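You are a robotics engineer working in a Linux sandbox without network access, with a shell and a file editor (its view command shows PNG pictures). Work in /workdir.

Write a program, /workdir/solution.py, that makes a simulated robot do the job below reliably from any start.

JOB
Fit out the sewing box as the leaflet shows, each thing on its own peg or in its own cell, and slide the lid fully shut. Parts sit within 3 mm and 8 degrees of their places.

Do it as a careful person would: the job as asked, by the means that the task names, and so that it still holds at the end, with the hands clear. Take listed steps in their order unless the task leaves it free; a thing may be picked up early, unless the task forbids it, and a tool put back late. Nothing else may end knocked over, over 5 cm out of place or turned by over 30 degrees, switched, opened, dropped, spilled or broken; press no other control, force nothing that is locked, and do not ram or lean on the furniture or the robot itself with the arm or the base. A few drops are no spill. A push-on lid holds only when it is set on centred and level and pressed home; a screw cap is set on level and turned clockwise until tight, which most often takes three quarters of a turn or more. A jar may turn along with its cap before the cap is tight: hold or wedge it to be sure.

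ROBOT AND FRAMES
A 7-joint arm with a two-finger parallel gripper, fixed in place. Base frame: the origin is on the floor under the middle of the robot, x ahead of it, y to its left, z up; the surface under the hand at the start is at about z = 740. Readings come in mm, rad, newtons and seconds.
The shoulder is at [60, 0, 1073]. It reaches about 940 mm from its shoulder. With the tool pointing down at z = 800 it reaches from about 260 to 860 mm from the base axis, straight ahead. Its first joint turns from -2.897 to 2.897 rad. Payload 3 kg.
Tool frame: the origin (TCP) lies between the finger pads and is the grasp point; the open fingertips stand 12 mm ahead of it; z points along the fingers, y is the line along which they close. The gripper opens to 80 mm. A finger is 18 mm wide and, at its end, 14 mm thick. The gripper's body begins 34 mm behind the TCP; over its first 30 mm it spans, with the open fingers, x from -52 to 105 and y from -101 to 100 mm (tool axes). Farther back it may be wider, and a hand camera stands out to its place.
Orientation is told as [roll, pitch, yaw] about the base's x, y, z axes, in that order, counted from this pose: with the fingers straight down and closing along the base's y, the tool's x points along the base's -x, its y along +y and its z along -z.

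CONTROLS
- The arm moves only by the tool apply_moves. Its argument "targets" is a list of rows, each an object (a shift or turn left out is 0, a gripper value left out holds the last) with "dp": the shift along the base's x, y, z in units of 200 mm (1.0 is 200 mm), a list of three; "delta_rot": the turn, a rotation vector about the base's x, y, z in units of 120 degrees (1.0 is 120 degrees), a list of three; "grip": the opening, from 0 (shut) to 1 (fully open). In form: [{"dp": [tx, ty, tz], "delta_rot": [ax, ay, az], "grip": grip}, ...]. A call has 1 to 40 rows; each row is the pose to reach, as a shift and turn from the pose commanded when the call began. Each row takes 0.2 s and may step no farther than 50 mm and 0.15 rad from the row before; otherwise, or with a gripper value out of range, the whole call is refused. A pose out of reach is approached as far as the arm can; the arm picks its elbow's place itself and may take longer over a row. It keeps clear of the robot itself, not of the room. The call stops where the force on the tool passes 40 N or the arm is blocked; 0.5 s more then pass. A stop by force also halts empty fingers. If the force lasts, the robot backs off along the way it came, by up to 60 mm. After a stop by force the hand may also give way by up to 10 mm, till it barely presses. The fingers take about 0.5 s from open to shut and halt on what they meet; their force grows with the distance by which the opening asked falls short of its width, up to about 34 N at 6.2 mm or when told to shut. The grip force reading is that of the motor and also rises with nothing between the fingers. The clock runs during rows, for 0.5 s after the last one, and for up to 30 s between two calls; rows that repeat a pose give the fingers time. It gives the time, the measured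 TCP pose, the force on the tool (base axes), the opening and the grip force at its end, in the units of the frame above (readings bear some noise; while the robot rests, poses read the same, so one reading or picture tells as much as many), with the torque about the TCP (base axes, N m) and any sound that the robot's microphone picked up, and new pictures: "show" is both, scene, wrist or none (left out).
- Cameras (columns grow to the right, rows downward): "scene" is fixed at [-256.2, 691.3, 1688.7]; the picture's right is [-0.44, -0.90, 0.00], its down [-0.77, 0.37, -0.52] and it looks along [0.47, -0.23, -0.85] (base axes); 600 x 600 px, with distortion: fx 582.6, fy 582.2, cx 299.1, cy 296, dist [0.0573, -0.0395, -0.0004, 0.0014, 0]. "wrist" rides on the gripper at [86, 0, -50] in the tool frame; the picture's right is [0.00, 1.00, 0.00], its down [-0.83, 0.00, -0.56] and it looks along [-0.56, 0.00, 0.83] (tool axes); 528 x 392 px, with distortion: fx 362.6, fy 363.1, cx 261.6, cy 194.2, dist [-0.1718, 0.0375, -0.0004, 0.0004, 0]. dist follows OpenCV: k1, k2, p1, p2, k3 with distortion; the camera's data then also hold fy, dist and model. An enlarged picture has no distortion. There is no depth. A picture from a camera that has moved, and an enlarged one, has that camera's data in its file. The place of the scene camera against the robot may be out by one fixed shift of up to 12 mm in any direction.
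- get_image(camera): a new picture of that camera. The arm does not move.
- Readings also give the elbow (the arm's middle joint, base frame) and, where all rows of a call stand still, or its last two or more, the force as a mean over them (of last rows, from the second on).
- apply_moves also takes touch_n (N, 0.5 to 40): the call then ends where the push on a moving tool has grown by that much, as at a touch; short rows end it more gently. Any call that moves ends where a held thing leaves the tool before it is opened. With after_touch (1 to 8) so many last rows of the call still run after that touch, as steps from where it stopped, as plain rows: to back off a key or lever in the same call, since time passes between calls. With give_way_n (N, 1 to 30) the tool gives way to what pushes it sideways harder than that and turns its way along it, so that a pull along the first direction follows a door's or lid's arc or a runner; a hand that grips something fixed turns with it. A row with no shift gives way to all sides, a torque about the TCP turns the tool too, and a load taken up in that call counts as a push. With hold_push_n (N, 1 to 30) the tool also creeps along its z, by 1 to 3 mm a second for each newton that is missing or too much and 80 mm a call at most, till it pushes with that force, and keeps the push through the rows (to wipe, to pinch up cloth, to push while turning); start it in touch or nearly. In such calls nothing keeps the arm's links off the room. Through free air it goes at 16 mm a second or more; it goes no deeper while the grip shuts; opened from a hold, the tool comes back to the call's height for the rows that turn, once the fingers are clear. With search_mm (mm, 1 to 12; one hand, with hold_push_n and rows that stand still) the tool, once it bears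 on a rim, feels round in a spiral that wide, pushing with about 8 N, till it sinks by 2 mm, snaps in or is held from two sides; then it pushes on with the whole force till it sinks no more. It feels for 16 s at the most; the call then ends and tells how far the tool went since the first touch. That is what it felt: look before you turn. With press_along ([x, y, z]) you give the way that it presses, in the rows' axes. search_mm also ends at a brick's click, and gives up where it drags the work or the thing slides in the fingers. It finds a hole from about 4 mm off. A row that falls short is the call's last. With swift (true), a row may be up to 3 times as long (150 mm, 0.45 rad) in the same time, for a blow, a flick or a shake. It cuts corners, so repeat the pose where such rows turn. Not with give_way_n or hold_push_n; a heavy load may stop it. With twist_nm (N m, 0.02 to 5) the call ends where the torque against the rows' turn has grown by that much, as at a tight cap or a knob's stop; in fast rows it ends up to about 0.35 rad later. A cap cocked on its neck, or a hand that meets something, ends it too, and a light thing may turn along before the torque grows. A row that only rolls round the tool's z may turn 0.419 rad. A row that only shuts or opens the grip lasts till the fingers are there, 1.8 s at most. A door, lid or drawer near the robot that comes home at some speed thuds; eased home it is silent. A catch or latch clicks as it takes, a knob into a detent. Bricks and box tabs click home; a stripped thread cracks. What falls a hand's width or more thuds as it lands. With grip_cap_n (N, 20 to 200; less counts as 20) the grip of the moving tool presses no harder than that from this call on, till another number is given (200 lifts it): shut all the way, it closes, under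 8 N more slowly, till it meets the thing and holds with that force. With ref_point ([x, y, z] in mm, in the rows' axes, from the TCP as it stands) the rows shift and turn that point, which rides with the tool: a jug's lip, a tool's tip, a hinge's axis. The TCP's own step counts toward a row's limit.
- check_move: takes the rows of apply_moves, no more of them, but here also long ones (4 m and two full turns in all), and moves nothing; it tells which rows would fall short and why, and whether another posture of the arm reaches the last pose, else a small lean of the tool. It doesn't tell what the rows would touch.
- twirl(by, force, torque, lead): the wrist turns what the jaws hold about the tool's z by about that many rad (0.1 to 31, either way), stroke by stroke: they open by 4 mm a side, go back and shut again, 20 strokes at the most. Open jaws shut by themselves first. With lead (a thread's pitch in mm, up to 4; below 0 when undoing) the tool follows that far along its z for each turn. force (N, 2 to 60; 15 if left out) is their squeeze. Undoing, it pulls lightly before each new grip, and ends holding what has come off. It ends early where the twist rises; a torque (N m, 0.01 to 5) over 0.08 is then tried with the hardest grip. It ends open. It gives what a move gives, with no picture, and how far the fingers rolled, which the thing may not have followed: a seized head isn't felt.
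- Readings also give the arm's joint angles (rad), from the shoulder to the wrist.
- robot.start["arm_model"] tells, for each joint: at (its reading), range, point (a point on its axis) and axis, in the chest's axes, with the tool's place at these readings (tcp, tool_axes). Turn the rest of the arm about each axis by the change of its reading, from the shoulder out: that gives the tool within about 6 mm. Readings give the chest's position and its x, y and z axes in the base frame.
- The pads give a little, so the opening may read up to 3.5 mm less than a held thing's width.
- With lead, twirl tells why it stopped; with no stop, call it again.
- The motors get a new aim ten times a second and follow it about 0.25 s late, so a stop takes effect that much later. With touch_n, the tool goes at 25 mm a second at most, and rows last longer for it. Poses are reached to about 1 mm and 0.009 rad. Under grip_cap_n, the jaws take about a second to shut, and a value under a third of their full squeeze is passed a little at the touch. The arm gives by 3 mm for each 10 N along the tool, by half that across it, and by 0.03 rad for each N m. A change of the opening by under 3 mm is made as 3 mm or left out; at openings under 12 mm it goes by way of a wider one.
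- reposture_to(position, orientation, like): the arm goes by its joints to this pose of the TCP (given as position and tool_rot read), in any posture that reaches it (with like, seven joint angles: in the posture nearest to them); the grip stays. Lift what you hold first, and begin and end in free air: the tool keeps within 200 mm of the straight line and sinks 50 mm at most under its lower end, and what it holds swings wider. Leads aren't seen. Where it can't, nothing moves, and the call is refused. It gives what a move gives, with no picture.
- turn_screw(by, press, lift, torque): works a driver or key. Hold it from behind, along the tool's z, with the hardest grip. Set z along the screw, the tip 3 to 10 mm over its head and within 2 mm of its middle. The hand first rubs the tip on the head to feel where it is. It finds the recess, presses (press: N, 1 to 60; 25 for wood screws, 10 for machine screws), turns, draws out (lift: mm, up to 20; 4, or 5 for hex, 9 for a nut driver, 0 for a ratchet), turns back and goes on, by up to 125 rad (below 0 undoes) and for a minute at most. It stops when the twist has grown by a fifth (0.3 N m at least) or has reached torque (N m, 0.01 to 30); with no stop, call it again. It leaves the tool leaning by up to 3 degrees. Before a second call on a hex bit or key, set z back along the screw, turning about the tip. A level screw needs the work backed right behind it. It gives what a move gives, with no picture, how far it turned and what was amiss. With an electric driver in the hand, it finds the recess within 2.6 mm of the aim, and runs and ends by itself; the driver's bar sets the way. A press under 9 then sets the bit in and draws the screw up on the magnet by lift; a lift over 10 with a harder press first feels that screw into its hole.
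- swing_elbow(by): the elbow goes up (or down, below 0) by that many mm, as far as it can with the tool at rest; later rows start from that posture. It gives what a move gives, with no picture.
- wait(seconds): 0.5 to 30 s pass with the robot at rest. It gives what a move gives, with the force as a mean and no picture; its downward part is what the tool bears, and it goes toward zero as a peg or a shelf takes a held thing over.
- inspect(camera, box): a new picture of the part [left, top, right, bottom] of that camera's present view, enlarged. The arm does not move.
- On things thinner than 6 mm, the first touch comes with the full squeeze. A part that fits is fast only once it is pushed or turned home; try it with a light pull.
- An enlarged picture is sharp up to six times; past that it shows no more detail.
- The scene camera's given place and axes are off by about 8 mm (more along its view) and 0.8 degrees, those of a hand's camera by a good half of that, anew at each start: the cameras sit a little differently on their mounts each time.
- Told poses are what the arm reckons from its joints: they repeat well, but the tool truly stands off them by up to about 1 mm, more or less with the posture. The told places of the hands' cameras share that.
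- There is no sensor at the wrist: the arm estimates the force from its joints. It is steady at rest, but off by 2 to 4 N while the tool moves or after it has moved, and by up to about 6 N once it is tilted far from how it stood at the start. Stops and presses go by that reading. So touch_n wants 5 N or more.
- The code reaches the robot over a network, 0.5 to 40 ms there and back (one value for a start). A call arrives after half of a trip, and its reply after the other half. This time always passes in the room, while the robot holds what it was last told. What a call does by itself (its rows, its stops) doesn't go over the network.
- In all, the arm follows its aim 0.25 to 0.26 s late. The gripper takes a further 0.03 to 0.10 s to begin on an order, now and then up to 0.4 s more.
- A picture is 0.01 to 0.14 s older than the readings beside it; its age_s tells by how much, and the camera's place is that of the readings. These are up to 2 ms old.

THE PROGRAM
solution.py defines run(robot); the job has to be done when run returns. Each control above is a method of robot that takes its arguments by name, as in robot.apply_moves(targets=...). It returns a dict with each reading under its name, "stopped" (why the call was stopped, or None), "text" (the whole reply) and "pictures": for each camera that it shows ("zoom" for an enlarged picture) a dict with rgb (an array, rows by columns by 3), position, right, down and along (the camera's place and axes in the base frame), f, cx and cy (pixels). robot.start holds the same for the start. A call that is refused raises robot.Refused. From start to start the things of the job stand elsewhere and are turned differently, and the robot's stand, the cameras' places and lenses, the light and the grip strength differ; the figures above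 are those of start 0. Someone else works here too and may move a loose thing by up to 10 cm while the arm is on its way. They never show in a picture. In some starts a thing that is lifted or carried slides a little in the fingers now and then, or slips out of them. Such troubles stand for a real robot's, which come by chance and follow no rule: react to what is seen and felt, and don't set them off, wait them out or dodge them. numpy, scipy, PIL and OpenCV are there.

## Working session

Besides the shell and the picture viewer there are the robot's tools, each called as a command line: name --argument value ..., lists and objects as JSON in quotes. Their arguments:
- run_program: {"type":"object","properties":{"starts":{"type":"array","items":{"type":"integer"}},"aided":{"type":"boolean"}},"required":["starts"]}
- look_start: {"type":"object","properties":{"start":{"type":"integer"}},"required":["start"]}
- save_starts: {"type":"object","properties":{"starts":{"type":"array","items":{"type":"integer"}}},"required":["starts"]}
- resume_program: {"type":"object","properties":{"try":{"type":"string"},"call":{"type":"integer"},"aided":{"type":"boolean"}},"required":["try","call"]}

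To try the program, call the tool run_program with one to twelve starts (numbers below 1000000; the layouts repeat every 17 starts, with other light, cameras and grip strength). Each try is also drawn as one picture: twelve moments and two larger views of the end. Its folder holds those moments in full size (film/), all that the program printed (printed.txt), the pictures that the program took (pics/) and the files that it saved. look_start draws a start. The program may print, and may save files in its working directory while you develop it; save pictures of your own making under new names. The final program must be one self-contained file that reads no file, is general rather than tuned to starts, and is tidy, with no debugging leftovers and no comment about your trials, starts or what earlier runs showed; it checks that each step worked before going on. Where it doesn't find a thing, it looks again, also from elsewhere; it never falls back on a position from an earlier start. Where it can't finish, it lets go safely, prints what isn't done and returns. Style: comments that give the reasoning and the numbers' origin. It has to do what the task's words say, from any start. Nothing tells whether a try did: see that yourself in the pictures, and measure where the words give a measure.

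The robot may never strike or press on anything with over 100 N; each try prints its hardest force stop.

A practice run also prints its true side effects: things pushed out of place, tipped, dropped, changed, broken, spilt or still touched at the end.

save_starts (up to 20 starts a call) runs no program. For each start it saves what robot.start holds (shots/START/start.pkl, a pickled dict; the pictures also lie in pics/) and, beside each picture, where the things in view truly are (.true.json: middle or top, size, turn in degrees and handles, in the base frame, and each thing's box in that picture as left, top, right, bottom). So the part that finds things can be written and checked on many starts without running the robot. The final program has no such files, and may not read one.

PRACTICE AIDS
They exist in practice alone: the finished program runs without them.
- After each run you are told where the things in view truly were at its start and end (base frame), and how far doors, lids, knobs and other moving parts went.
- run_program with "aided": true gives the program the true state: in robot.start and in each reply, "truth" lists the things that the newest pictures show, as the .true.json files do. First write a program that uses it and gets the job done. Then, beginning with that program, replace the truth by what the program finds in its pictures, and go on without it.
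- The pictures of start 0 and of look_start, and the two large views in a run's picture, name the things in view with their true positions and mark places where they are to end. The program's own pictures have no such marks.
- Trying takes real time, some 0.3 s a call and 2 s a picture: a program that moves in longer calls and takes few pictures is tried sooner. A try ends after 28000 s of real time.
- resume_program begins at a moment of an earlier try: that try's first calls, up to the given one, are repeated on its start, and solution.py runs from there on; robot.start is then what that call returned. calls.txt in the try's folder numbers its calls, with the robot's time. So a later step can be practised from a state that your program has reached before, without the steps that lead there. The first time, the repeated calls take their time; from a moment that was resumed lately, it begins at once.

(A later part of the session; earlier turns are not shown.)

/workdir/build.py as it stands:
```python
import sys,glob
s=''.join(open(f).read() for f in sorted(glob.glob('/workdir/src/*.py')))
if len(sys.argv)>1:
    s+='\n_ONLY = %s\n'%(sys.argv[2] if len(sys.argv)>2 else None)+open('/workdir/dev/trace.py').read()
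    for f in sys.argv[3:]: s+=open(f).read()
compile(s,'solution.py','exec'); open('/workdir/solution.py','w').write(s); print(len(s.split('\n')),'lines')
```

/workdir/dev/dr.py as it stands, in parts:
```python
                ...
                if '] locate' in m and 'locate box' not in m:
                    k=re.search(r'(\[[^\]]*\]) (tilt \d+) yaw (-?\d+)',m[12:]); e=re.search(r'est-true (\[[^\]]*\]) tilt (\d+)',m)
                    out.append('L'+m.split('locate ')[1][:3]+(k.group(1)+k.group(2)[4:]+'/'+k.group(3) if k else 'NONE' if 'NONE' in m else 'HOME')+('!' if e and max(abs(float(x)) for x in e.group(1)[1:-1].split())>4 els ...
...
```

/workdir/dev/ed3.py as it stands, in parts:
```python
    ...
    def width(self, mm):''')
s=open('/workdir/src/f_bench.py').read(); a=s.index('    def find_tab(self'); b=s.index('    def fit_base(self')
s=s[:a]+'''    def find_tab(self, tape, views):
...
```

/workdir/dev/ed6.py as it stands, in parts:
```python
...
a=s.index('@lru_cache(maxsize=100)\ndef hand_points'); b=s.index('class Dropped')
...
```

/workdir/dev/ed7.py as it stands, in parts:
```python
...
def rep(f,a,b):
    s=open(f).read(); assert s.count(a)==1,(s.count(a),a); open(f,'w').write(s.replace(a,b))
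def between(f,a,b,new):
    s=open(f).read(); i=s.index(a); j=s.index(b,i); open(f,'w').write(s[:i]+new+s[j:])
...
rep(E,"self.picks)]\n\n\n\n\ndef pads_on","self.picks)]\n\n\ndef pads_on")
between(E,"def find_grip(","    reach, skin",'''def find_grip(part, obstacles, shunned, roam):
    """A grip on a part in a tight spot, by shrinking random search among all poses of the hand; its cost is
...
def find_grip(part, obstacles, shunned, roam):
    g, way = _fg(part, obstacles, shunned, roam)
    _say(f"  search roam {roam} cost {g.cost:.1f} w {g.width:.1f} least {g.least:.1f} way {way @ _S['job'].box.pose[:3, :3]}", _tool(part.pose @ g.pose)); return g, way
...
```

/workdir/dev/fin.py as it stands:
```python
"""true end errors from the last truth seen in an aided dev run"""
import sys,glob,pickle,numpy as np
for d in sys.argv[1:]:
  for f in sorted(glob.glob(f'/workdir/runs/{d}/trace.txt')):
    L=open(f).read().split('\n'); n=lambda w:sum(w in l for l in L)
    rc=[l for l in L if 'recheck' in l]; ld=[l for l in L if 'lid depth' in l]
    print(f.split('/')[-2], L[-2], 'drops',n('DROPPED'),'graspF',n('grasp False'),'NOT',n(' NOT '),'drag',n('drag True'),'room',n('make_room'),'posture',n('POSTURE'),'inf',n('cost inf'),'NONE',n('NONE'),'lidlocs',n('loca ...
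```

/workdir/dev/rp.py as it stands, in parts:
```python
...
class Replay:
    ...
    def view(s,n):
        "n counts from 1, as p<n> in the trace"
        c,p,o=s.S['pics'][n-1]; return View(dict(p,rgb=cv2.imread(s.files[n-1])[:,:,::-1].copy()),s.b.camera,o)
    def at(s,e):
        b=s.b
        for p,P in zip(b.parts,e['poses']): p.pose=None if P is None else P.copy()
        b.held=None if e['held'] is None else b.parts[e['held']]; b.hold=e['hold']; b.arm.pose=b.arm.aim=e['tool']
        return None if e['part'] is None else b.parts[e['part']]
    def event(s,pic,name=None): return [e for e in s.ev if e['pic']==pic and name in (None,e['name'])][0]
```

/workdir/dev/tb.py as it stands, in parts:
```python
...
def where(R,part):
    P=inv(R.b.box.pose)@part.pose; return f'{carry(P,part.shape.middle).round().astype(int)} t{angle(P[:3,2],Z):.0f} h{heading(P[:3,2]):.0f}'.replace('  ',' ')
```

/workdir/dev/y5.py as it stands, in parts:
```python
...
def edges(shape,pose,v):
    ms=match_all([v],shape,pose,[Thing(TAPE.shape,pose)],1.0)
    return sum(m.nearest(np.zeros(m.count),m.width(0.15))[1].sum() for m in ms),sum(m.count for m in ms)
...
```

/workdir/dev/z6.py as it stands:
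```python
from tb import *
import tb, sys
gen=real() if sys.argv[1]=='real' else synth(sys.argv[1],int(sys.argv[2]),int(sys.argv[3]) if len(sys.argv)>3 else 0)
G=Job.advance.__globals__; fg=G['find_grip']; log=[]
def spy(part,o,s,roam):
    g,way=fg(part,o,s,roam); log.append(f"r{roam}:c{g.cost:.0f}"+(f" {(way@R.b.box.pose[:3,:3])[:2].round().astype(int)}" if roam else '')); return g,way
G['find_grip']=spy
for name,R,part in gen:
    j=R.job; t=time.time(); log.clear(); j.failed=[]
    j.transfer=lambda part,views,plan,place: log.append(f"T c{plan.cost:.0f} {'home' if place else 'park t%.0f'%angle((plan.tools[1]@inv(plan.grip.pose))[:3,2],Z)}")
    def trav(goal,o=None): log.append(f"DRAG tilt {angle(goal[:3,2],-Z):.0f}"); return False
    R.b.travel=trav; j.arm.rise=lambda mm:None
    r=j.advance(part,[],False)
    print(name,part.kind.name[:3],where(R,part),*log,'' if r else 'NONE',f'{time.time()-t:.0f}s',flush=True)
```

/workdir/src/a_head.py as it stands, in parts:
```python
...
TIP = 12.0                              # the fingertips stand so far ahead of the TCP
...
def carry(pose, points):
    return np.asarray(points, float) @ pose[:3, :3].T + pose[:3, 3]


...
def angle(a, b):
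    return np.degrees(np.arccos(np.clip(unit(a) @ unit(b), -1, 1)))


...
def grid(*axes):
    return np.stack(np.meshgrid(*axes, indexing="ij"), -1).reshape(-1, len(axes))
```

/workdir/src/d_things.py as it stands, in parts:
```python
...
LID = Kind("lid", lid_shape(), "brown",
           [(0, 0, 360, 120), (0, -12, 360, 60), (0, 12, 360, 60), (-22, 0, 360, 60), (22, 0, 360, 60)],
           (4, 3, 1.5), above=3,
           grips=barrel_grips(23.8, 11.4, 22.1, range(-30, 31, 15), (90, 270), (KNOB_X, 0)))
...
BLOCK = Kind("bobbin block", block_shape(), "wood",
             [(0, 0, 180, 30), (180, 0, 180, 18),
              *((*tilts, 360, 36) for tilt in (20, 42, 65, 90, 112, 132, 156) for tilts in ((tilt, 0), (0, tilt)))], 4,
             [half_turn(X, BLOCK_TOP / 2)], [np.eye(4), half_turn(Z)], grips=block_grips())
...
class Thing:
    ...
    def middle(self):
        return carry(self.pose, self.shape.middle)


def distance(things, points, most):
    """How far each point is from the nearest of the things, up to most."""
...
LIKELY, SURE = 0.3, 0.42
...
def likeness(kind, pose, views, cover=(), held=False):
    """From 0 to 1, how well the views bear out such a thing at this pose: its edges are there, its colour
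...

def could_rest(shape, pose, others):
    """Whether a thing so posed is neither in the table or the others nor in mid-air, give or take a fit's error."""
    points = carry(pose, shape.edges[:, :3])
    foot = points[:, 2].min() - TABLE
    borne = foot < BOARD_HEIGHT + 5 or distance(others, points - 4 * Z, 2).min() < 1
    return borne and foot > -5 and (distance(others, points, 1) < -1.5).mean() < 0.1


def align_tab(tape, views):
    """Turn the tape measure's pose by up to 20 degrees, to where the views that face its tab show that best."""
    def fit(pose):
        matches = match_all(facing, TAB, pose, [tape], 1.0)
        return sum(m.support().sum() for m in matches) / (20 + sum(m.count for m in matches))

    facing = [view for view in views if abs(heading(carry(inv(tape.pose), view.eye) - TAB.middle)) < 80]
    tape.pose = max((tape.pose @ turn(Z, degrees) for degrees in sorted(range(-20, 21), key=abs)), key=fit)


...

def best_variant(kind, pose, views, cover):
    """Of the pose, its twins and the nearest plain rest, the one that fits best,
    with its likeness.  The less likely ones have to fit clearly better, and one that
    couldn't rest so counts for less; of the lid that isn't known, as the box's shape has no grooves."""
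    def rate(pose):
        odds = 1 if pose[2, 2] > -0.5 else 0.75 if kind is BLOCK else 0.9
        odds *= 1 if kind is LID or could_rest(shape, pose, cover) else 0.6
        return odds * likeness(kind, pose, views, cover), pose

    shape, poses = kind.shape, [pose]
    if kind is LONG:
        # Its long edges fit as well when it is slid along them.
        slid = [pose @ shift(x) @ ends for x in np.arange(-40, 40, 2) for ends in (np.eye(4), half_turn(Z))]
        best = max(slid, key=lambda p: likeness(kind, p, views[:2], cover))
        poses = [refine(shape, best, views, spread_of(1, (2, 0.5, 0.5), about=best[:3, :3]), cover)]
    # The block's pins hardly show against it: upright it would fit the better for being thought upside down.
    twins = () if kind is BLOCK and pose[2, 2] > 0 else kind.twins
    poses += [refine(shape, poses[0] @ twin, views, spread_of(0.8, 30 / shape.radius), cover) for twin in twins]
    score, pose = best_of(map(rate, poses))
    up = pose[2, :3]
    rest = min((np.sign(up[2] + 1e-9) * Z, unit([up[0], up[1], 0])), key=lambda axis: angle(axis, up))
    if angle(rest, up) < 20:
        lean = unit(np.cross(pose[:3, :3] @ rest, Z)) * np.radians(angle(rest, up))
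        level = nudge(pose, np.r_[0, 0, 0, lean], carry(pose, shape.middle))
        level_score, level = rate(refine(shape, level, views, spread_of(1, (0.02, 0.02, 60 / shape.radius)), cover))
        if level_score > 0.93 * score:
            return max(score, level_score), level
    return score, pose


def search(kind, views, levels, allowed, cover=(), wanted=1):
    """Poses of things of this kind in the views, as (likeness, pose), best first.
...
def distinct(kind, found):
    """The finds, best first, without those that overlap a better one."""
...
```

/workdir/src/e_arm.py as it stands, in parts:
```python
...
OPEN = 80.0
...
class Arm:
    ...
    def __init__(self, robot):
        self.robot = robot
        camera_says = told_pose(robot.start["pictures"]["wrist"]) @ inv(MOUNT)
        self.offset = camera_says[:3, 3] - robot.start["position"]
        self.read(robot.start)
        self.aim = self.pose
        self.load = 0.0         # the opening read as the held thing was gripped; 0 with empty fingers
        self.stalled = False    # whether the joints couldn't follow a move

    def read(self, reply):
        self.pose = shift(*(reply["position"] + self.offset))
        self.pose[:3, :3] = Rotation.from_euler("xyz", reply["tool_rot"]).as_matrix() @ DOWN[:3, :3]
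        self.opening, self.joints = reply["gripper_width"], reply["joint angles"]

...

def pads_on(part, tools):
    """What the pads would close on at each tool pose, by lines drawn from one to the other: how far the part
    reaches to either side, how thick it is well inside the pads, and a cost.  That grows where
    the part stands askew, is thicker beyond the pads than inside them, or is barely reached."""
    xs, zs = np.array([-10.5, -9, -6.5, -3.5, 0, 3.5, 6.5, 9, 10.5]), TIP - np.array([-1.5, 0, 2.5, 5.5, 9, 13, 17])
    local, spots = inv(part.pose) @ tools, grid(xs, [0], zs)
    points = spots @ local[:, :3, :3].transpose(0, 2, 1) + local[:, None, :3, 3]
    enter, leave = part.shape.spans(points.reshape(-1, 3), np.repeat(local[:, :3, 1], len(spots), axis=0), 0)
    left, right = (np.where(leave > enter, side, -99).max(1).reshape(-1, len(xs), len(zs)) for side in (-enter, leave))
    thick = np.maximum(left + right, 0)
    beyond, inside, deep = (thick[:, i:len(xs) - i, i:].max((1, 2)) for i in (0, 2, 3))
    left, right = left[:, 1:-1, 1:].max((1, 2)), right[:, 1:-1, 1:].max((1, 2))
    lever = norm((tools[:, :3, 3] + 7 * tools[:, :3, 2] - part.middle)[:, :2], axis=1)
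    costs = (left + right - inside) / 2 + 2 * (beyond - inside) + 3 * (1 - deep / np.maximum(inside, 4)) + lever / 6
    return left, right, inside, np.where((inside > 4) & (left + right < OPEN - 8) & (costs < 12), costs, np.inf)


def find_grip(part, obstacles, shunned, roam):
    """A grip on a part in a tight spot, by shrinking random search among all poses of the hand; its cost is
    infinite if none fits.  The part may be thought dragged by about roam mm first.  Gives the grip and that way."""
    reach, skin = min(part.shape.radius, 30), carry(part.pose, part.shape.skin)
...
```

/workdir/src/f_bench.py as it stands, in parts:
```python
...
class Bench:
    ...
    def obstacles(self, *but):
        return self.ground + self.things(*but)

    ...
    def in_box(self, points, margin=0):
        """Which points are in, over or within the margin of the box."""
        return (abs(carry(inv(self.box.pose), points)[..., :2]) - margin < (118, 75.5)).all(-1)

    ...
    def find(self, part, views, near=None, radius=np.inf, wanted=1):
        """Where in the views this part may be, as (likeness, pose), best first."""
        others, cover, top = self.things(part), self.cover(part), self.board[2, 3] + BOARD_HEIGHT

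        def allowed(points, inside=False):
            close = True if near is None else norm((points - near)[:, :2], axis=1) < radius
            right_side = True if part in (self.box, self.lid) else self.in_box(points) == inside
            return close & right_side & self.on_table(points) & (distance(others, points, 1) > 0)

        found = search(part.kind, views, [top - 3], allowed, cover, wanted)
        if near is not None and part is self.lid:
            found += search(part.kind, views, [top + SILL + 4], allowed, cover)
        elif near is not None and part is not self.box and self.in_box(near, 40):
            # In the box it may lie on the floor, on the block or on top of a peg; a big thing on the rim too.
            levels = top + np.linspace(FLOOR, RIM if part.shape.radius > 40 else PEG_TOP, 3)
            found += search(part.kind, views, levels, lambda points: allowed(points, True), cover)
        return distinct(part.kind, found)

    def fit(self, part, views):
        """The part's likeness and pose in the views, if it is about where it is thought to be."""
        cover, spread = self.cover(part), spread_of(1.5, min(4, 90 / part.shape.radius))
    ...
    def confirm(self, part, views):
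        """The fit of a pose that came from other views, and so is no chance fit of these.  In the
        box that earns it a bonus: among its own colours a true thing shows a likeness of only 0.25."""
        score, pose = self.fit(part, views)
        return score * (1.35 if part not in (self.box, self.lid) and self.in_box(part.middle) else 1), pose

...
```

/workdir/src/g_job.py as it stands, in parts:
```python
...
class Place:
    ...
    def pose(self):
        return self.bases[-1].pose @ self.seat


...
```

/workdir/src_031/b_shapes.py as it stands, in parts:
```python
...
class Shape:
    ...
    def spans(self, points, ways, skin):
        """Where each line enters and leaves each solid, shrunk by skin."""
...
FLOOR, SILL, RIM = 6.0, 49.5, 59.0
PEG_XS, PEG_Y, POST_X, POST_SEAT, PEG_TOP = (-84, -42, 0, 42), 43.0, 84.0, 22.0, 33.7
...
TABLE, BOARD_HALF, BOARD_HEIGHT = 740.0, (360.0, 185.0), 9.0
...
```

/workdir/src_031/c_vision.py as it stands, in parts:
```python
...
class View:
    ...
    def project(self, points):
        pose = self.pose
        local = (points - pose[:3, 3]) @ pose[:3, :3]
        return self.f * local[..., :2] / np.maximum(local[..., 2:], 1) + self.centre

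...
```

```bash
cd /workdir/dev && cat > ed8.py <<'EOF'
exec(open('ed7.py').read().split('rep(D,')[0])
between(D,"def could_rest(","def align_tab(",'''def odds_of(kind, pose, others):
    """A factor for the likeness of a pose: less upside down, and less yet in mid-air or inside something,
    give or take a fit's error.  Inside a thing of the same colour, it is that thing which has been seen."""
    if kind is LID:     # the box's shape has no grooves
        return 1
    points = carry(pose, kind.shape.edges[:, :3])
    foot = points[:, 2].min() - TABLE
    borne = -5 < foot < BOARD_HEIGHT + 5 or foot > 0 and distance(others, points - 4 * Z, 2).min() < 1
    inside = [other for other in others if (distance([other], points, 1) < -1.5).mean() > 0.1]
    if any(isinstance(other, Part) and other.kind.colour == kind.colour for other in inside):
        return 0.2
    return (1 if pose[2, 2] > -0.5 else 0.75 if kind is BLOCK else 0.9) * (1 if borne and not inside else 0.6)


''')
between(D,"def best_variant(","    shape, poses = kind.shape",'''def best_variant(kind, pose, views, cover):
    """Of the pose, its twins and the nearest plain rest, the one that fits best, with its likeness."""
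    def rate(pose):
        return odds_of(kind, pose, cover) * likeness(kind, pose, views, cover), pose

''')
between(E,"def pads_on(","def find_grip(",'''def pads_on(part, tools):
    """What the pads would close on at each tool pose, by lines drawn from one to the other: how far the part
    reaches to either side, how thick it is well inside the pads, and a cost.  That grows where the part
    stands askew, is thicker beyond the pads or slopes up past their edges, or is barely reached."""
    xs, zs = np.array([-10.5, -9, -6.5, -3.5, 0, 3.5, 6.5, 9, 10.5]), TIP - np.array([-1.5, 0, 2.5, 5.5, 9, 13, 17])
    local, spots = inv(part.pose) @ tools, grid(xs, [0], zs)
    points = spots @ local[:, :3, :3].transpose(0, 2, 1) + local[:, None, :3, 3]
    enter, leave = part.shape.spans(points.reshape(-1, 3), np.repeat(local[:, :3, 1], len(spots), axis=0), 0)
    sides = np.where(leave > enter, [-enter, leave], -99).max(2).reshape(2, -1, len(xs), len(zs))
    thick = np.maximum(sides.sum(0), 0)
    beyond, inside, deep = (thick[:, i:len(xs) - i, i:].max((1, 2)) for i in (0, 2, 3))
    left, right = sides[..., 1:-1, 1:].max((2, 3))
    slope = sides.max((2, 3)).sum(0) - left - right
    lever = norm((tools[:, :3, 3] + 7 * tools[:, :3, 2] - part.middle)[:, :2], axis=1)
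    costs = ((left + right - inside) / 2 + 1.5 * (beyond - inside) + 2 * slope
             + 3 * (1 - deep / np.maximum(inside, 4)) + lever / 6)
    return left, right, inside, np.where((inside > 4) & (left + right < OPEN - 8) & (costs < 12), costs, np.inf)


''')
EOF
python3 ed8.py; grep -n could_rest ../src/*.py; cat > t1.py <<'EOF'
from rp import *
R=Replay('035_start37'); e=R.event(32,'let'); part=R.at(e); b=R.b
part.pose=b.arm.pose@b.hold; b.held=None; last=np.r_[part.middle[:2],b.board[2,3]]
true=np.array([338,613,751])
def show(n,f): print(n,[(round(float(s),2),(carry(p,part.shape.middle)-true).round().astype(int).tolist(),round(angle(p[:3,2],Z))) for s,p in f[:4]],flush=True)
print([ (i+1,R.S['pics'][i][0][0],R.S['pics'][i][1]['position'].round().astype(int).tolist() if hasattr(R.S['pics'][i][1]['position'],'round') else np.round(R.S['pics'][i][1]['position']).tolist()) for i in range(32,44)])
for ns in ((33,34),(35,36),(37,38),(39,40)):
    show(ns,b.find(part,[R.view(n) for n in ns],last))
R=Replay('035_start23'); e=R.event(42,'locate'); part=R.at(e)
for roam in (0,15):
    g,way=find_grip(part,R.b.obstacles(part),[],roam); print(g.cost,g.width,way)
EOF
(OMP_NUM_THREADS=1 timeout 560 python3 z6.py real > /tmp/o2.txt 2>&1 &); OMP_NUM_THREADS=1 timeout 500 python3 t1.py
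```

```text
[(33, 'w', [206, 569, 978]), (34, 'w', [316, 530, 978]), (35, 'w', [318, 671, 938]), (36, 'w', [155, 601, 865]), (37, 'w', [118, 580, 971]), (38, 'w', [330, 458, 971]), (39, 'w', [211, 710, 906]), (40, 'w', [211, 710, 906]), (41, 'w', [256, 528, 899]), (42, 'w', [463, 629, 864]), (43, 'w', [604, 150, 1083]), (44, 'w', [441, 312, 1083])]
(33, 34) [(0.29, [-33, 17, 21], 82), (0.19, [-23, 28, 19], 90), (0.16, [-63, 320, 4], 56), (0.15, [-44, 446, 11], 0)]
(35, 36) [(0.14, [-49, 34, 17], 45)]
(37, 38) [(0.23, [-112, 278, 11], 87), (0.22, [-62, 306, 9], 81), (0.11, [-27, 15, 25], 13), (0.04, [-73, 61, 23], 92)]
(39, 40) [(0.25, [-52, 388, 25], 22), (0.23, [-79, 408, 16], 109), (0.17, [-89, 410, 14], 14)]
inf 54.280644714150284 [0. 0. 0.]
18.26980076358672 34.04360281675734 [-22.17 -26.99   0.  ]
```

```bash
cd /workdir/dev && cat > t2.py <<'EOF'
from rp import *
R=Replay('035_start37'); true=np.array([338,613,751.]); ims=[]
for n in (33,34,35,36,37,38):
    v=R.view(n); im=v.rgb.copy(); p=v.project(true[None])[0]; cv2.circle(im,tuple(int(x) for x in p),30,(255,0,0),1); ims.append(im)
cv2.imwrite('/workdir/v/a.png',np.vstack([np.hstack(ims[:3]),np.hstack(ims[3:])])[:,:,::-1])
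EOF
OMP_NUM_THREADS=1 python3 t2.py
```

```text
(no output)
```

View /workdir/v/a.png

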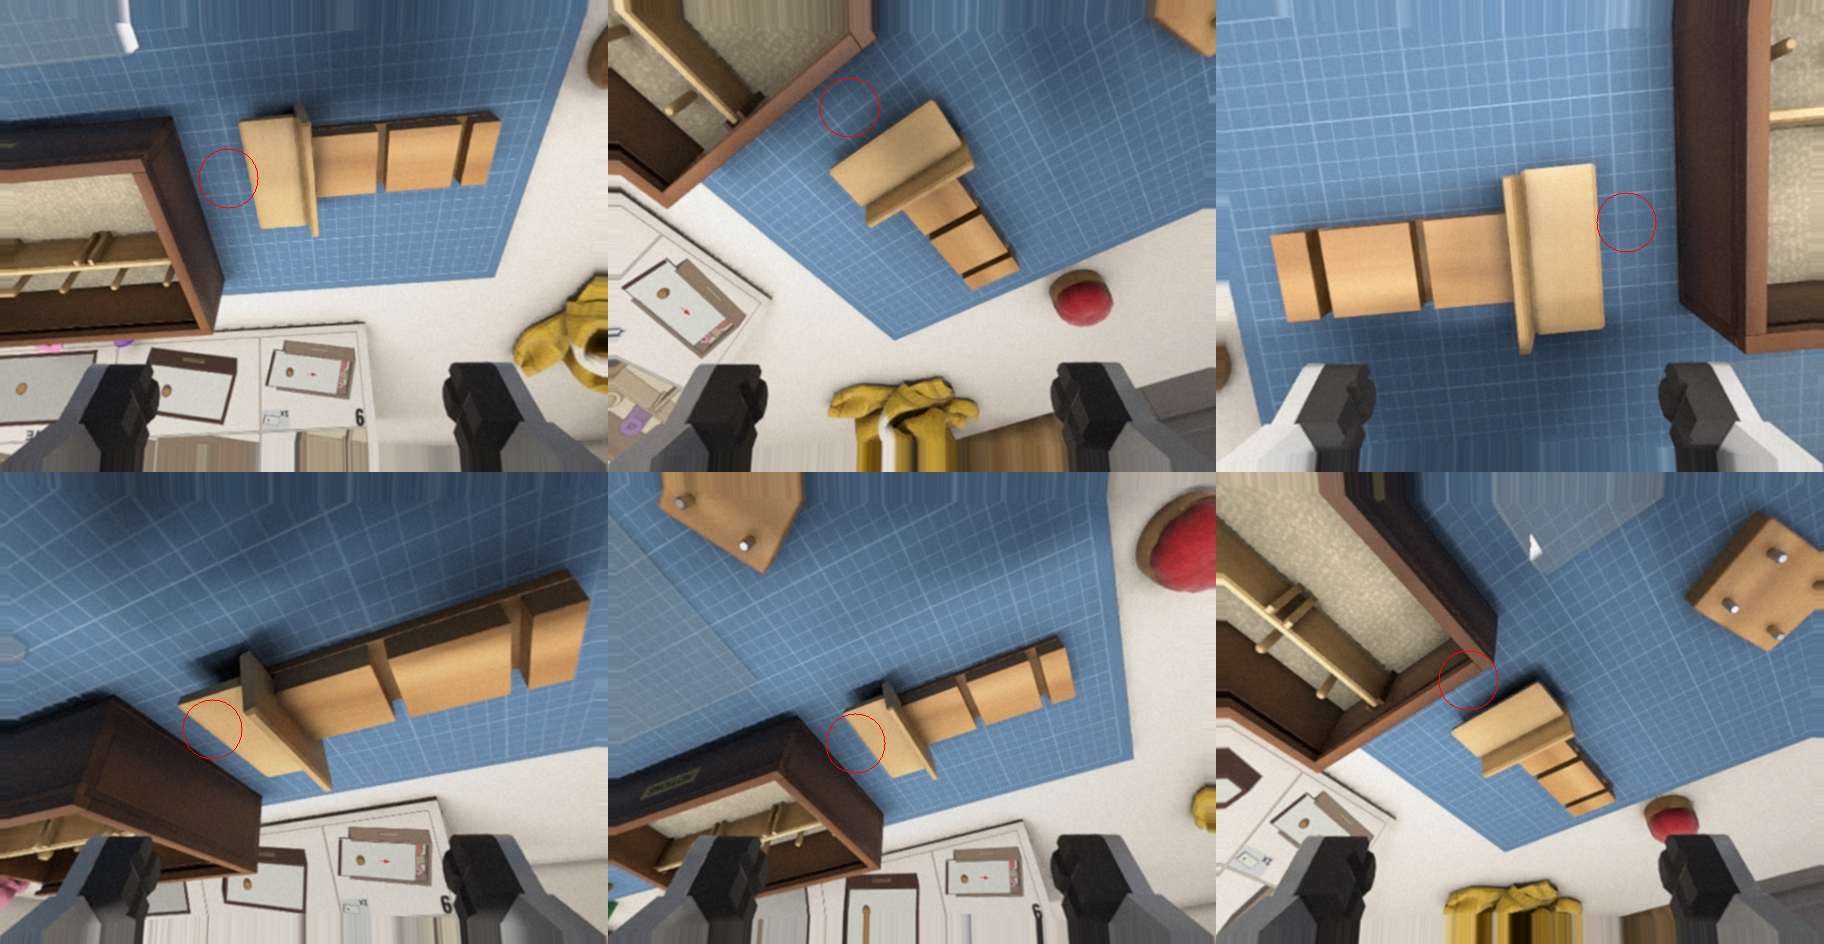

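```bash
cd /workdir/dev && cat > ed8.py <<'EOF'
exec(open('ed7.py').read().split('rep(D,')[0])
F='/workdir/src/f_bench.py'
between(F,"        if near is not None and part is self.lid:","        return distinct(part.kind, found)",'''        if near is not None and part is self.lid:
            found += search(part.kind, views, [top + SILL + 4], allowed, cover)
        elif near is not None and part is not self.box:
            if self.in_box(near, 40):
                # In the box it may lie on the floor, on the block or on top of a peg; a big thing on the rim too.
                levels = top + np.linspace(FLOOR, RIM if part.shape.radius > 40 else PEG_TOP, 3)
                found += search(part.kind, views, levels, lambda points: allowed(points, True), cover)
            if not any(score > SURE for score, _ in found):     # it may lie on the lid, the holder or another part
                found += search(part.kind, views, [top + 4, top + 18], allowed, cover)
''')
EOF
python3 ed8.py; cat > t1.py <<'EOF'
from rp import *
def show(n,f): print(n,[(round(float(s),2),(carry(p,part.shape.middle)-true).round().astype(int).tolist(),round(angle(p[:3,2],Z))) for s,p in f[:3]],flush=True)
for d,n in (('035_start37',32),('032_start38',138)):
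    R=Replay(d); e=R.event(n,'let'); part=R.at(e); b=R.b
    part.pose=b.arm.pose@b.hold; b.held=None; last=np.r_[part.middle[:2],b.board[2,3]]; true=last
    for k in (1,3,5):
        t=time.time(); show(k,b.find(part,[R.view(n+k),R.view(n+k+1)],last)); print(round(time.time()-t))
R=Replay('035_start37'); e=R.event(64,'locate'); part=R.at(e); print(R.b.confirm(part,[R.view(63),R.view(64)])[0])
EOF
OMP_NUM_THREADS=1 timeout 500 python3 t1.py; cat /tmp/o2.txt
```

```text
1 [(0.45, [10, -13, 31], 90), (0.23, [-4, 4, 29], 15), (0.19, [-5, 415, 27], 4)]
11
3 [(0.61, [11, -12, 31], 90), (0.22, [-24, 44, 41], 21), (0.2, [-95, 22, 49], 112)]
10
5 [(0.23, [-70, 246, 23], 87), (0.22, [-20, 274, 21], 81), (0.17, [-2, -15, 56], 90)]
9
1 [(0.52, [0, 1, 22], 90)]
1
3 [(0.3, [-2, 5, 16], 44), (0.19, [67, -200, 23], 43), (0.1, [12, -179, 37], 91)]
3
5 [(0.46, [0, 1, 22], 90), (0.23, [-9, -160, 18], 32)]
1
0.5094923439045931
34:35 pin [58 52 30] t42 h168 r0:c6 T c17 park t0  22s
34:44 ora [-22 32 26] t52 h-171 r0:c5 T c8 park t54  25s
34:71 pur [94 34 44] t61 h86 T c13 park t15  1s
```

```bash
sleep 420; cat /tmp/o2.txt
```

```text
34:35 pin [58 52 30] t42 h168 r0:c6 T c17 park t0  22s
34:44 ora [-22 32 26] t52 h-171 r0:c5 T c8 park t54  25s
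34:71 pur [94 34 44] t61 h86 T c13 park t15  1s
34:202 bob [ 92 -36 11] t0 h-124 r0:cinf r15:c9 [-16   3] DRAG tilt 0  54s
36:37 pin [114 -5 67] t0 h107 T c12 home  1s
36:46 ora [17 45 19] t90 h-58 r0:c13 T c25 park t105  27s
36:53 gre [-20 35 18] t90 h-175 r0:c15 T c24 park t84  25s
36:64 pur [57 53 30] t39 h174 r0:c11 T c27 park t15  18s
36:123 bob [-98 -10 11] t0 h-147 r0:cinf r15:c19 [21 -8] DRAG tilt 0  53s
38:39 pin [-54 32 23] t0 h142 T c14 home  1s
41:37 pin [-19 50 30] t62 h27 r0:c10 T c18 park t75  15s
41:44 ora [ 66 -50 18] t90 h104 r0:cinf r15:c8 [-21   2] DRAG tilt 15  47s
41:51 gre [117 21 66] t0 h-116 T c5 home  0s
41:150 pur [60 39 18] t90 h106 r0:c36 r15:c20 [-12   3] DRAG tilt 15  38s
41:208 bob [ 1 -54 30] t0 h-146 r0:c14 T c23 park t0  22s
41:245 bob [ 26 -52 33] t90 h3 r0:c10 T c16 park t96  21s
43:35 pin [-61 41 23] t0 h151 T c15 home  1s
43:46 ora [82 -4 23] t0 h168 r0:c5 T c6 park t0  23s
43:66 gre [94 50 48] t37 h32 T c12 park t15  1s
43:112 bob [ 23 -23 33] t90 h-107 T c13 park t90  5s
49:35 pin [49 49 43] t35 h42 T c20 home  1s
49:79 bob [ 71 -50 11] t0 h-156 r0:c14 T c24 park t0  23s
49:86 bob [ 93 -53 16] t23 h13 r0:cinf r15:c11 [ 4 30] DRAG tilt 0  48s
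```

```bash
cd /workdir && rm -rf src_036 && cp -r src src_036 && python3 build.py dev None
```

```text
2559 lines
```

run_program --starts '[63,48,51,53,55,58]' --aided true

```text
start 63: the program ran to its end; ended at 918 s after 446 calls; force stops 0; side effects: none; picture: runs/036_start63/film.png
truly, at the start (base frame, mm): walnut sewing box middle [496.0, 496.0, 778.0], turned -45.0 degrees; long divider middle [228.0, 758.0, 764.0], turned 177.0 degrees; short divider middle [292.0, 646.0, 772.0], turned 45.0 degrees; short divider middle [327.0, 610.0, 772.0], turned 45.0 degrees; pink silk reel middle [636.0, 333.0, 766.0], turned 134.0 degrees; orange silk reel middle [671.0, 436.0, 766.0], turned -87.0 degrees; green silk reel middle [587.0, 380.0, 766.0], turned -47.0 degrees; purple silk reel middle [787.0, 429.0, 757.0], turned -81.0 degrees; brass thimble middle [834.0, 271.0, 750.0], turned 111.0 degrees; bobbin block middle [257.0, 541.0, 763.0], turned -47.0 degrees; cream bobbin middle [593.0, 124.0, 755.0], turned 151.0 degrees; cream bobbin middle [513.0, 303.0, 755.0], turned -3.0 degrees; cream bobbin middle [486.0, 172.0, 755.0], turned 88.0 degrees; cream bobbin middle [476.0, 252.0, 755.0], turned -19.0 degrees; red pincushion middle [131.0, 651.0, 765.0], turned 167.0 degrees; round tape measure middle [525.0, 99.0, 758.0], turned -126.0 degrees
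truly, at the end (base frame, mm): walnut sewing box middle [495.0, 496.0, 778.0], turned -45.0 degrees; long divider middle [504.0, 505.0, 771.0], turned -45.0 degrees; short divider middle [502.0, 451.0, 771.0], turned -135.0 degrees; short divider middle [449.0, 503.0, 771.0], turned 45.0 degrees; pink silk reel middle [465.0, 586.0, 771.0], turned -151.0 degrees; orange silk reel middle [495.0, 556.0, 771.0], turned -131.0 degrees; green silk reel middle [525.0, 527.0, 771.0], turned -136.0 degrees; purple silk reel middle [555.0, 497.0, 771.0], turned -80.0 degrees; brass thimble middle [585.0, 467.0, 780.0], turned 129.0 degrees; bobbin block middle [476.0, 477.0, 768.0], turned -44.0 degrees; cream bobbin middle [500.0, 480.0, 778.0], turned -150.0 degrees; cream bobbin middle [451.0, 474.0, 778.0], turned -74.0 degrees; cream bobbin middle [478.0, 501.0, 778.0], turned 74.0 degrees; cream bobbin middle [473.0, 452.0, 778.0], turned -78.0 degrees; red pincushion middle [422.0, 529.0, 772.0], turned -154.0 degrees; round tape measure middle [529.0, 424.0, 763.0], turned -45.0 degrees
Done: all parts are in place and the lid is shut.

start 48: the program ran to its end; ended at 922 s after 473 calls; force stops 0; side effects: none; picture: runs/036_start48/film.png
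truly, at the start (base frame, mm): walnut sewing box middle [425.0, 566.0, 778.0], turned -45.0 degrees; long divider middle [152.0, 788.0, 766.0], turned -171.0 degrees; short divider middle [221.0, 716.0, 772.0], turned 45.0 degrees; short divider middle [257.0, 681.0, 772.0], turned 45.0 degrees; pink silk reel middle [521.0, 429.0, 766.0], turned -116.0 degrees; orange silk reel middle [758.0, 410.0, 752.0], turned -45.0 degrees; green silk reel middle [676.0, 404.0, 766.0], turned -144.0 degrees; purple silk reel middle [469.0, 679.0, 757.0], turned 30.0 degrees; brass thimble middle [622.0, 549.0, 750.0], turned -72.0 degrees; bobbin block middle [203.0, 598.0, 763.0], turned -93.0 degrees; cream bobbin middle [435.0, 257.0, 755.0], turned -123.0 degrees; cream bobbin middle [361.0, 298.0, 755.0], turned 70.0 degrees; cream bobbin middle [445.0, 373.0, 755.0], turned -13.0 degrees; cream bobbin middle [379.0, 259.0, 755.0], turned -100.0 degrees; red pincushion middle [-19.0, 653.0, 763.0], turned -52.0 degrees; round tape measure middle [497.0, 117.0, 755.0], turned -166.0 degrees
truly, at the end (base frame, mm): walnut sewing box middle [420.0, 571.0, 778.0], turned -45.0 degrees; long divider middle [429.0, 580.0, 771.0], turned -45.0 degrees; short divider middle [427.0, 526.0, 771.0], turned -135.0 degrees; short divider middle [375.0, 578.0, 771.0], turned -135.0 degrees; pink silk reel middle [391.0, 661.0, 771.0], turned -41.0 degrees; orange silk reel middle [421.0, 632.0, 771.0], turned -100.0 degrees; green silk reel middle [450.0, 602.0, 771.0], turned -157.0 degrees; purple silk reel middle [480.0, 572.0, 771.0], turned 45.0 degrees; brass thimble middle [511.0, 543.0, 780.0], turned -71.0 degrees; bobbin block middle [400.0, 551.0, 768.0], turned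 136.0 degrees; cream bobbin middle [424.0, 554.0, 778.0], turned -87.0 degrees; cream bobbin middle [398.0, 527.0, 778.0], turned -37.0 degrees; cream bobbin middle [376.0, 549.0, 778.0], turned -69.0 degrees; cream bobbin middle [402.0, 576.0, 778.0], turned -151.0 degrees; red pincushion middle [347.0, 605.0, 772.0], turned -17.0 degrees; round tape measure middle [454.0, 499.0, 763.0], turned -44.0 degrees
Done: all parts are in place and the lid is shut.

start 51: the program ran to its end; ended at 953 s after 488 calls; force stops 0; side effects: none; picture: runs/036_start51/film.png
truly, at the start (base frame, mm): walnut sewing box middle [352.0, 571.0, 778.0], turned -45.0 degrees; long divider middle [45.0, 808.0, 757.0], turned -136.0 degrees; short divider middle [147.0, 719.0, 772.0], turned 45.0 degrees; short divider middle [183.0, 684.0, 772.0], turned 45.0 degrees; pink silk reel middle [584.0, 426.0, 766.0], turned -177.0 degrees; orange silk reel middle [483.0, 467.0, 766.0], turned 160.0 degrees; green silk reel middle [521.0, 532.0, 766.0], turned 132.0 degrees; purple silk reel middle [556.0, 488.0, 766.0], turned 133.0 degrees; brass thimble middle [694.0, 485.0, 750.0], turned -154.0 degrees; bobbin block middle [44.0, 526.0, 763.0], turned -111.0 degrees; cream bobbin middle [477.0, 342.0, 755.0], turned -30.0 degrees; cream bobbin middle [364.0, 229.0, 755.0], turned -158.0 degrees; cream bobbin middle [277.0, 282.0, 755.0], turned 14.0 degrees; cream bobbin middle [321.0, 257.0, 755.0], turned 167.0 degrees; red pincushion middle [-68.0, 618.0, 767.0], turned -21.0 degrees; round tape measure middle [465.0, 176.0, 758.0], turned 50.0 degrees
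truly, at the end (base frame, mm): walnut sewing box middle [350.0, 572.0, 778.0], turned -44.0 degrees; long divider middle [359.0, 581.0, 771.0], turned -44.0 degrees; short divider middle [304.0, 579.0, 771.0], turned 46.0 degrees; short divider middle [357.0, 527.0, 771.0], turned 46.0 degrees; pink silk reel middle [319.0, 662.0, 771.0], turned -71.0 degrees; orange silk reel middle [350.0, 633.0, 771.0], turned 56.0 degrees; green silk reel middle [380.0, 603.0, 771.0], turned 135.0 degrees; purple silk reel middle [410.0, 574.0, 771.0], turned 20.0 degrees; brass thimble middle [440.0, 545.0, 780.0], turned 162.0 degrees; bobbin block middle [331.0, 553.0, 768.0], turned 133.0 degrees; cream bobbin middle [328.0, 529.0, 778.0], turned -153.0 degrees; cream bobbin middle [307.0, 551.0, 778.0], turned 113.0 degrees; cream bobbin middle [334.0, 577.0, 778.0], turned -64.0 degrees; cream bobbin middle [355.0, 555.0, 778.0], turned -109.0 degrees; red pincushion middle [277.0, 605.0, 772.0], turned -25.0 degrees; round tape measure middle [385.0, 500.0, 763.0], turned -44.0 degrees
Done: all parts are in place and the lid is shut.

start 53: the program ran to its end; ended at 858 s after 436 calls; force stops 0; side effects: none; picture: runs/036_start53/film.png
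truly, at the start (base frame, mm): walnut sewing box middle [460.0, 531.0, 778.0], turned -45.0 degrees; long divider middle [190.0, 725.0, 766.0], turned -115.0 degrees; short divider middle [257.0, 681.0, 772.0], turned 45.0 degrees; short divider middle [292.0, 646.0, 772.0], turned 45.0 degrees; pink silk reel middle [601.0, 341.0, 766.0], turned 157.0 degrees; orange silk reel middle [786.0, 407.0, 757.0], turned 26.0 degrees; green silk reel middle [634.0, 424.0, 766.0], turned -128.0 degrees; purple silk reel middle [649.0, 475.0, 766.0], turned -148.0 degrees; brass thimble middle [737.0, 471.0, 750.0], turned 13.0 degrees; bobbin block middle [156.0, 537.0, 763.0], turned -154.0 degrees; cream bobbin middle [270.0, 540.0, 755.0], turned -18.0 degrees; cream bobbin middle [535.0, 257.0, 755.0], turned 69.0 degrees; cream bobbin middle [372.0, 210.0, 749.0], turned -43.0 degrees; cream bobbin middle [534.0, 364.0, 755.0], turned 71.0 degrees; red pincushion middle [66.0, 630.0, 767.0], turned 153.0 degrees; round tape measure middle [421.0, 259.0, 758.0], turned 40.0 degrees
truly, at the end (base frame, mm): walnut sewing box middle [459.0, 532.0, 778.0], turned -45.0 degrees; long divider middle [467.0, 542.0, 771.0], turned -45.0 degrees; short divider middle [413.0, 539.0, 771.0], turned 45.0 degrees; short divider middle [466.0, 487.0, 771.0], turned 45.0 degrees; pink silk reel middle [430.0, 623.0, 771.0], turned -113.0 degrees; orange silk reel middle [460.0, 593.0, 771.0], turned 71.0 degrees; green silk reel middle [490.0, 563.0, 771.0], turned -143.0 degrees; purple silk reel middle [519.0, 533.0, 771.0], turned -74.0 degrees; brass thimble middle [548.0, 504.0, 780.0], turned -18.0 degrees; bobbin block middle [440.0, 513.0, 768.0], turned 135.0 degrees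; cream bobbin middle [416.0, 511.0, 778.0], turned -136.0 degrees; cream bobbin middle [443.0, 537.0, 778.0], turned -21.0 degrees; cream bobbin middle [438.0, 489.0, 778.0], turned -7.0 degrees; cream bobbin middle [465.0, 515.0, 778.0], turned 87.0 degrees; red pincushion middle [387.0, 566.0, 772.0], turned 48.0 degrees; round tape measure middle [493.0, 461.0, 763.0], turned -45.0 degrees
Done: all parts are in place and the lid is shut.

start 55: the program ran to its end; ended at 916 s after 459 calls; force stops 0; side effects: none; picture: runs/036_start55/film.png
truly, at the start (base frame, mm): walnut sewing box middle [460.0, 460.0, 778.0], turned -45.0 degrees; long divider middle [223.0, 644.0, 772.0], turned 45.0 degrees; short divider middle [257.0, 610.0, 772.0], turned 45.0 degrees; short divider middle [292.0, 575.0, 772.0], turned 45.0 degrees; pink silk reel middle [586.0, 340.0, 766.0], turned 42.0 degrees; orange silk reel middle [666.0, 410.0, 757.0], turned -121.0 degrees; green silk reel middle [757.0, 330.0, 757.0], turned -98.0 degrees; purple silk reel middle [834.0, 349.0, 757.0], turned 65.0 degrees; brass thimble middle [750.0, 271.0, 759.0], turned -30.0 degrees; bobbin block middle [201.0, 486.0, 763.0], turned -92.0 degrees; cream bobbin middle [503.0, 289.0, 755.0], turned -111.0 degrees; cream bobbin middle [421.0, 170.0, 755.0], turned -162.0 degrees; cream bobbin middle [564.0, 103.0, 755.0], turned -159.0 degrees; cream bobbin middle [503.0, 19.0, 749.0], turned -51.0 degrees; red pincushion middle [84.0, 668.0, 758.0], turned -58.0 degrees; round tape measure middle [512.0, 137.0, 758.0], turned -109.0 degrees
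truly, at the end (base frame, mm): walnut sewing box middle [459.0, 461.0, 778.0], turned -45.0 degrees; long divider middle [468.0, 470.0, 771.0], turned -45.0 degrees; short divider middle [466.0, 416.0, 771.0], turned 45.0 degrees; short divider middle [413.0, 468.0, 771.0], turned 45.0 degrees; pink silk reel middle [430.0, 551.0, 771.0], turned 162.0 degrees; orange silk reel middle [459.0, 521.0, 771.0], turned -136.0 degrees; green silk reel middle [489.0, 491.0, 771.0], turned -68.0 degrees; purple silk reel middle [519.0, 462.0, 771.0], turned 95.0 degrees; brass thimble middle [548.0, 432.0, 780.0], turned 0.0 degrees; bobbin block middle [439.0, 441.0, 768.0], turned 137.0 degrees; cream bobbin middle [415.0, 439.0, 778.0], turned -126.0 degrees; cream bobbin middle [463.0, 445.0, 778.0], turned -132.0 degrees; cream bobbin middle [441.0, 466.0, 778.0], turned -111.0 degrees; cream bobbin middle [437.0, 417.0, 778.0], turned -156.0 degrees; red pincushion middle [387.0, 495.0, 772.0], turned 77.0 degrees; round tape measure middle [493.0, 389.0, 763.0], turned -44.0 degrees
Done: all parts are in place and the lid is shut.

start 58: the program ran to its end; ended at 902 s after 457 calls; force stops 0; side effects: none; picture: runs/036_start58/film.png
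truly, at the start (base frame, mm): walnut sewing box middle [814.0, 121.0, 778.0], turned -93.0 degrees; long divider middle [785.0, 401.0, 766.0], turned -89.0 degrees; short divider middle [713.0, 400.0, 772.0], turned 0.0 degrees; short divider middle [713.0, 350.0, 772.0], turned 0.0 degrees; pink silk reel middle [900.0, -99.0, 757.0], turned 61.0 degrees; orange silk reel middle [800.0, -195.0, 766.0], turned -55.0 degrees; green silk reel middle [816.0, -56.0, 766.0], turned -139.0 degrees; purple silk reel middle [755.0, -71.0, 766.0], turned 156.0 degrees; brass thimble middle [862.0, -38.0, 750.0], turned 130.0 degrees; bobbin block middle [505.0, 357.0, 763.0], turned -14.0 degrees; cream bobbin middle [550.0, -218.0, 750.0], turned -154.0 degrees; cream bobbin middle [509.0, -93.0, 755.0], turned -137.0 degrees; cream bobbin middle [570.0, -102.0, 755.0], turned -87.0 degrees; cream bobbin middle [470.0, -3.0, 751.0], turned 39.0 degrees; red pincushion middle [645.0, 493.0, 767.0], turned -176.0 degrees; round tape measure middle [474.0, -153.0, 757.0], turned 168.0 degrees
truly, at the end (base frame, mm): walnut sewing box middle [813.0, 124.0, 778.0], turned -93.0 degrees; long divider middle [826.0, 124.0, 771.0], turned -93.0 degrees; short divider middle [788.0, 163.0, 771.0], turned -3.0 degrees; short divider middle [783.0, 89.0, 771.0], turned -3.0 degrees; pink silk reel middle [860.0, 206.0, 771.0], turned 88.0 degrees; orange silk reel middle [858.0, 164.0, 771.0], turned 33.0 degrees; green silk reel middle [856.0, 122.0, 771.0], turned -141.0 degrees; purple silk reel middle [854.0, 80.0, 771.0], turned -147.0 degrees; brass thimble middle [851.0, 38.0, 780.0], turned 166.0 degrees; bobbin block middle [786.0, 126.0, 768.0], turned -93.0 degrees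; cream bobbin middle [768.0, 143.0, 778.0], turned -54.0 degrees; cream bobbin middle [806.0, 141.0, 778.0], turned 145.0 degrees; cream bobbin middle [805.0, 109.0, 778.0], turned -31.0 degrees; cream bobbin middle [767.0, 112.0, 778.0], turned -64.0 degrees; red pincushion middle [790.0, 201.0, 772.0], turned -48.0 degrees; round tape measure middle [782.0, 52.0, 763.0], turned -92.0 degrees
Done: all parts are in place and the lid is shut.
```

```bash
cd /workdir; python3 dev/fin.py '036_*' | cut -c1-200; for d in runs/036_*; do echo == $d; grep -h -B2 -A1 "search roam\|DROPPED\|drag " $d/trace.txt | sed 's/  */ /g; s/est-true/e/' | cut -c1-140 | grep -v "^--"; done | head -80; grep "track box\|watch\|lid" runs/036_start48/trace.txt | sed 's/  */ /g' | cut -c1-140
```

```text
036_start48 [922s p145] end cpu 177s mem 286 MB drops 0 graspF 0 NOT 0 drag 0 room 0 posture 0 inf 0 NONE 0 lidlocs 4 | max 1.0  231.4
036_start51 [953s p154] end cpu 222s mem 390 MB drops 2 graspF 1 NOT 0 drag 1 room 0 posture 0 inf 0 NONE 0 lidlocs 3 | max 0.9  231.0
036_start53 [858s p134] end cpu 188s mem 315 MB drops 0 graspF 0 NOT 0 drag 0 room 0 posture 0 inf 0 NONE 0 lidlocs 3 | max 1.3  231.3
036_start55 [916s p143] end cpu 225s mem 364 MB drops 0 graspF 1 NOT 0 drag 1 room 0 posture 0 inf 0 NONE 0 lidlocs 3 | max 1.3  231.3
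036_start58 [902s p144] end cpu 196s mem 289 MB drops 0 graspF 0 NOT 0 drag 0 room 0 posture 0 inf 0 NONE 0 lidlocs 3 | max 1.1  231.4
036_start63 [918s p137] end cpu 220s mem 300 MB drops 0 graspF 1 NOT 0 drag 0 room 0 posture 0 inf 0 NONE 0 lidlocs 3 | max 0.8  231.2
== runs/036_start48
== runs/036_start51
[420s p71] let go off home [-0.3 0.3 15.9] force [-0.3, -0.4, 1.0] q [-10 11 34]
[430s p73] seat bobbin block fit0.32 find0.32,0.23,0.12 s0.32 HOME err 2.4 mm 2.8 deg [-0.8 2.2 -0.6] | e [-0.1 -1.7 -0.1] tilt 0 yaw 133.0
[452s p73] drag True bobbin block [-1. -2.2 0. ]
[459s p75] seat bobbin block fit0.35 find0.35,0.19,0.09 s0.35 HOME err 0.6 mm 2.8 deg [-0.1 -0.1 -0.6] | e [-0.2 -1.2 -0. ] tilt 0 yaw 133.0
[694s p113] grasp True opening 48.5
[698s p113] STOP stopped in row 10: the held thing left the tool; the commanded pose is now the measured one [422.1, 434.6, 842.4] [0.9, -1.
[698s p113] DROPPED off home [ 71.5 -20.2 66.5] force [0.9, -1.2, -0.4] q [ 9 -16 35]
[711s p117] locate tape measure fit0.00 find0.72 fit0.71 [164.8 -54.2 10. ] tilt 0 yaw -0 | e [ 0.3 -1.4 -0.6] tilt 0 yaw 9.0
[726s p120] grasp True opening 48.6
[733s p120] STOP stopped in row 21: the held thing left the tool; the commanded pose is now the measured one [466.7, 355.8, 814.3] [-1.6, 1.
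[733s p120] DROPPED off home [158.5 -44.7 40.2] force [-1.6, 1.7, 0.0] q [-15 4 21]
[745s p124] locate tape measure fit0.00 find0.70 fit0.69 [227.4 -69.5 9.9] tilt 0 yaw 0 | e [-0.4 -1.1 -0.8] tilt 0 yaw -124.0
== runs/036_start53
== runs/036_start55
[452s p75] let go off home [-0.2 0.1 17.1] force [-1.6, -1.4, 0.8] q [-4 4 33]
[460s p77] seat bobbin block fit0.41 find0.41,0.16,0.15 s0.41 HOME err 2.1 mm 1.5 deg [-1.9 0.4 -0.6] | e [-0.1 -0.5 -0.3] tilt 0 yaw 137.0
[482s p77] drag True bobbin block [ 1.1 -1.6 0. ]
[488s p79] seat bobbin block fit0.39 find0.39,0.18,0.17 s0.39 HOME err 1.0 mm 1.6 deg [-0.3 -0.7 -0.6] | e [-0.9 -0.5 -0.4] tilt 0 yaw 137.0
== runs/036_start58
== runs/036_start63
[144s p26] track box True 0.67 [426.3 567.4 748.9] -45.1
[496s p78] track box True 0.66 [426.6 566.6 748.6] -45.1
[531s p82] track box True 0.72 [426.2 567.6 749.1] -45.1
[606s p94] track box True 0.73 [426.5 567.8 748.6] -45.2
[660s p102] track box True 0.67 [426.5 566.9 749.1] -45.0
[792s p120] locate lid fit0.67 [ 2.7 -182.6 11.6] tilt 0 yaw -45 
[792s p120] lid depth 0.0 [-230.8 -182.6 -50.1] [ 0.1 0.1 -0. ]
[810s p127] watch [0.0] marks 2459 2514 force [0.9, 1.5, -1.7]
[817s p128] watch [7.1] marks 2514 2475 force [3.2, -1.9, -0.6]
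[817s p128] lid depth 6.7 [-6.7 0.8 -0.2] [-0. -0.2 0. ]
[839s p131] locate lid fit0.60 find0.60 [ 217. -148.3 12.1] tilt 0 yaw -75 
[839s p131] lid depth 0.0 [ -16.5 -148.3 -49.6] [ -0. 0. -29.6]
[862s p138] watch [0.0] marks 2592 2524 force [0.2, 0.8, -2.3]
[870s p139] watch [0.0] marks 2524 2509 force [-0.5, 0.9, -1.3]
[870s p139] lid depth 8.3 [-8.3 -0.3 -0.2] [0.2 0.1 0.2]
[872s p140] watch [0.0] marks 2524 2403 force [-0.9, -0.1, -1.7]
[872s p140] lid depth 20.5 [-20.5 -0.4 0.1] [ 0. -0. 0.3]
[875s p141] watch [0.0] marks 2524 2294 force [0.2, -0.1, -1.5]
[875s p141] lid depth 40.4 [-40.4 -0.3 -0.5] [-0. 0. 0.2]
[890s p143] track box False 0.33 [421.7 571.2 748.6] -44.8
[890s p143] locate lid fit0.73 [104. -0.1 61.3] tilt 0 yaw -45 
[890s p143] lid depth 129.5 [-129.5 -0.1 -0.4] [ 0. 0. -0.2]
[920s p145] locate lid fit0.63 [ 2.1 0.5 61.3] tilt 0 yaw -45 
[920s p145] lid depth 231.4 [-231.4 0.5 -0.4] [0. 0. 0.]
```

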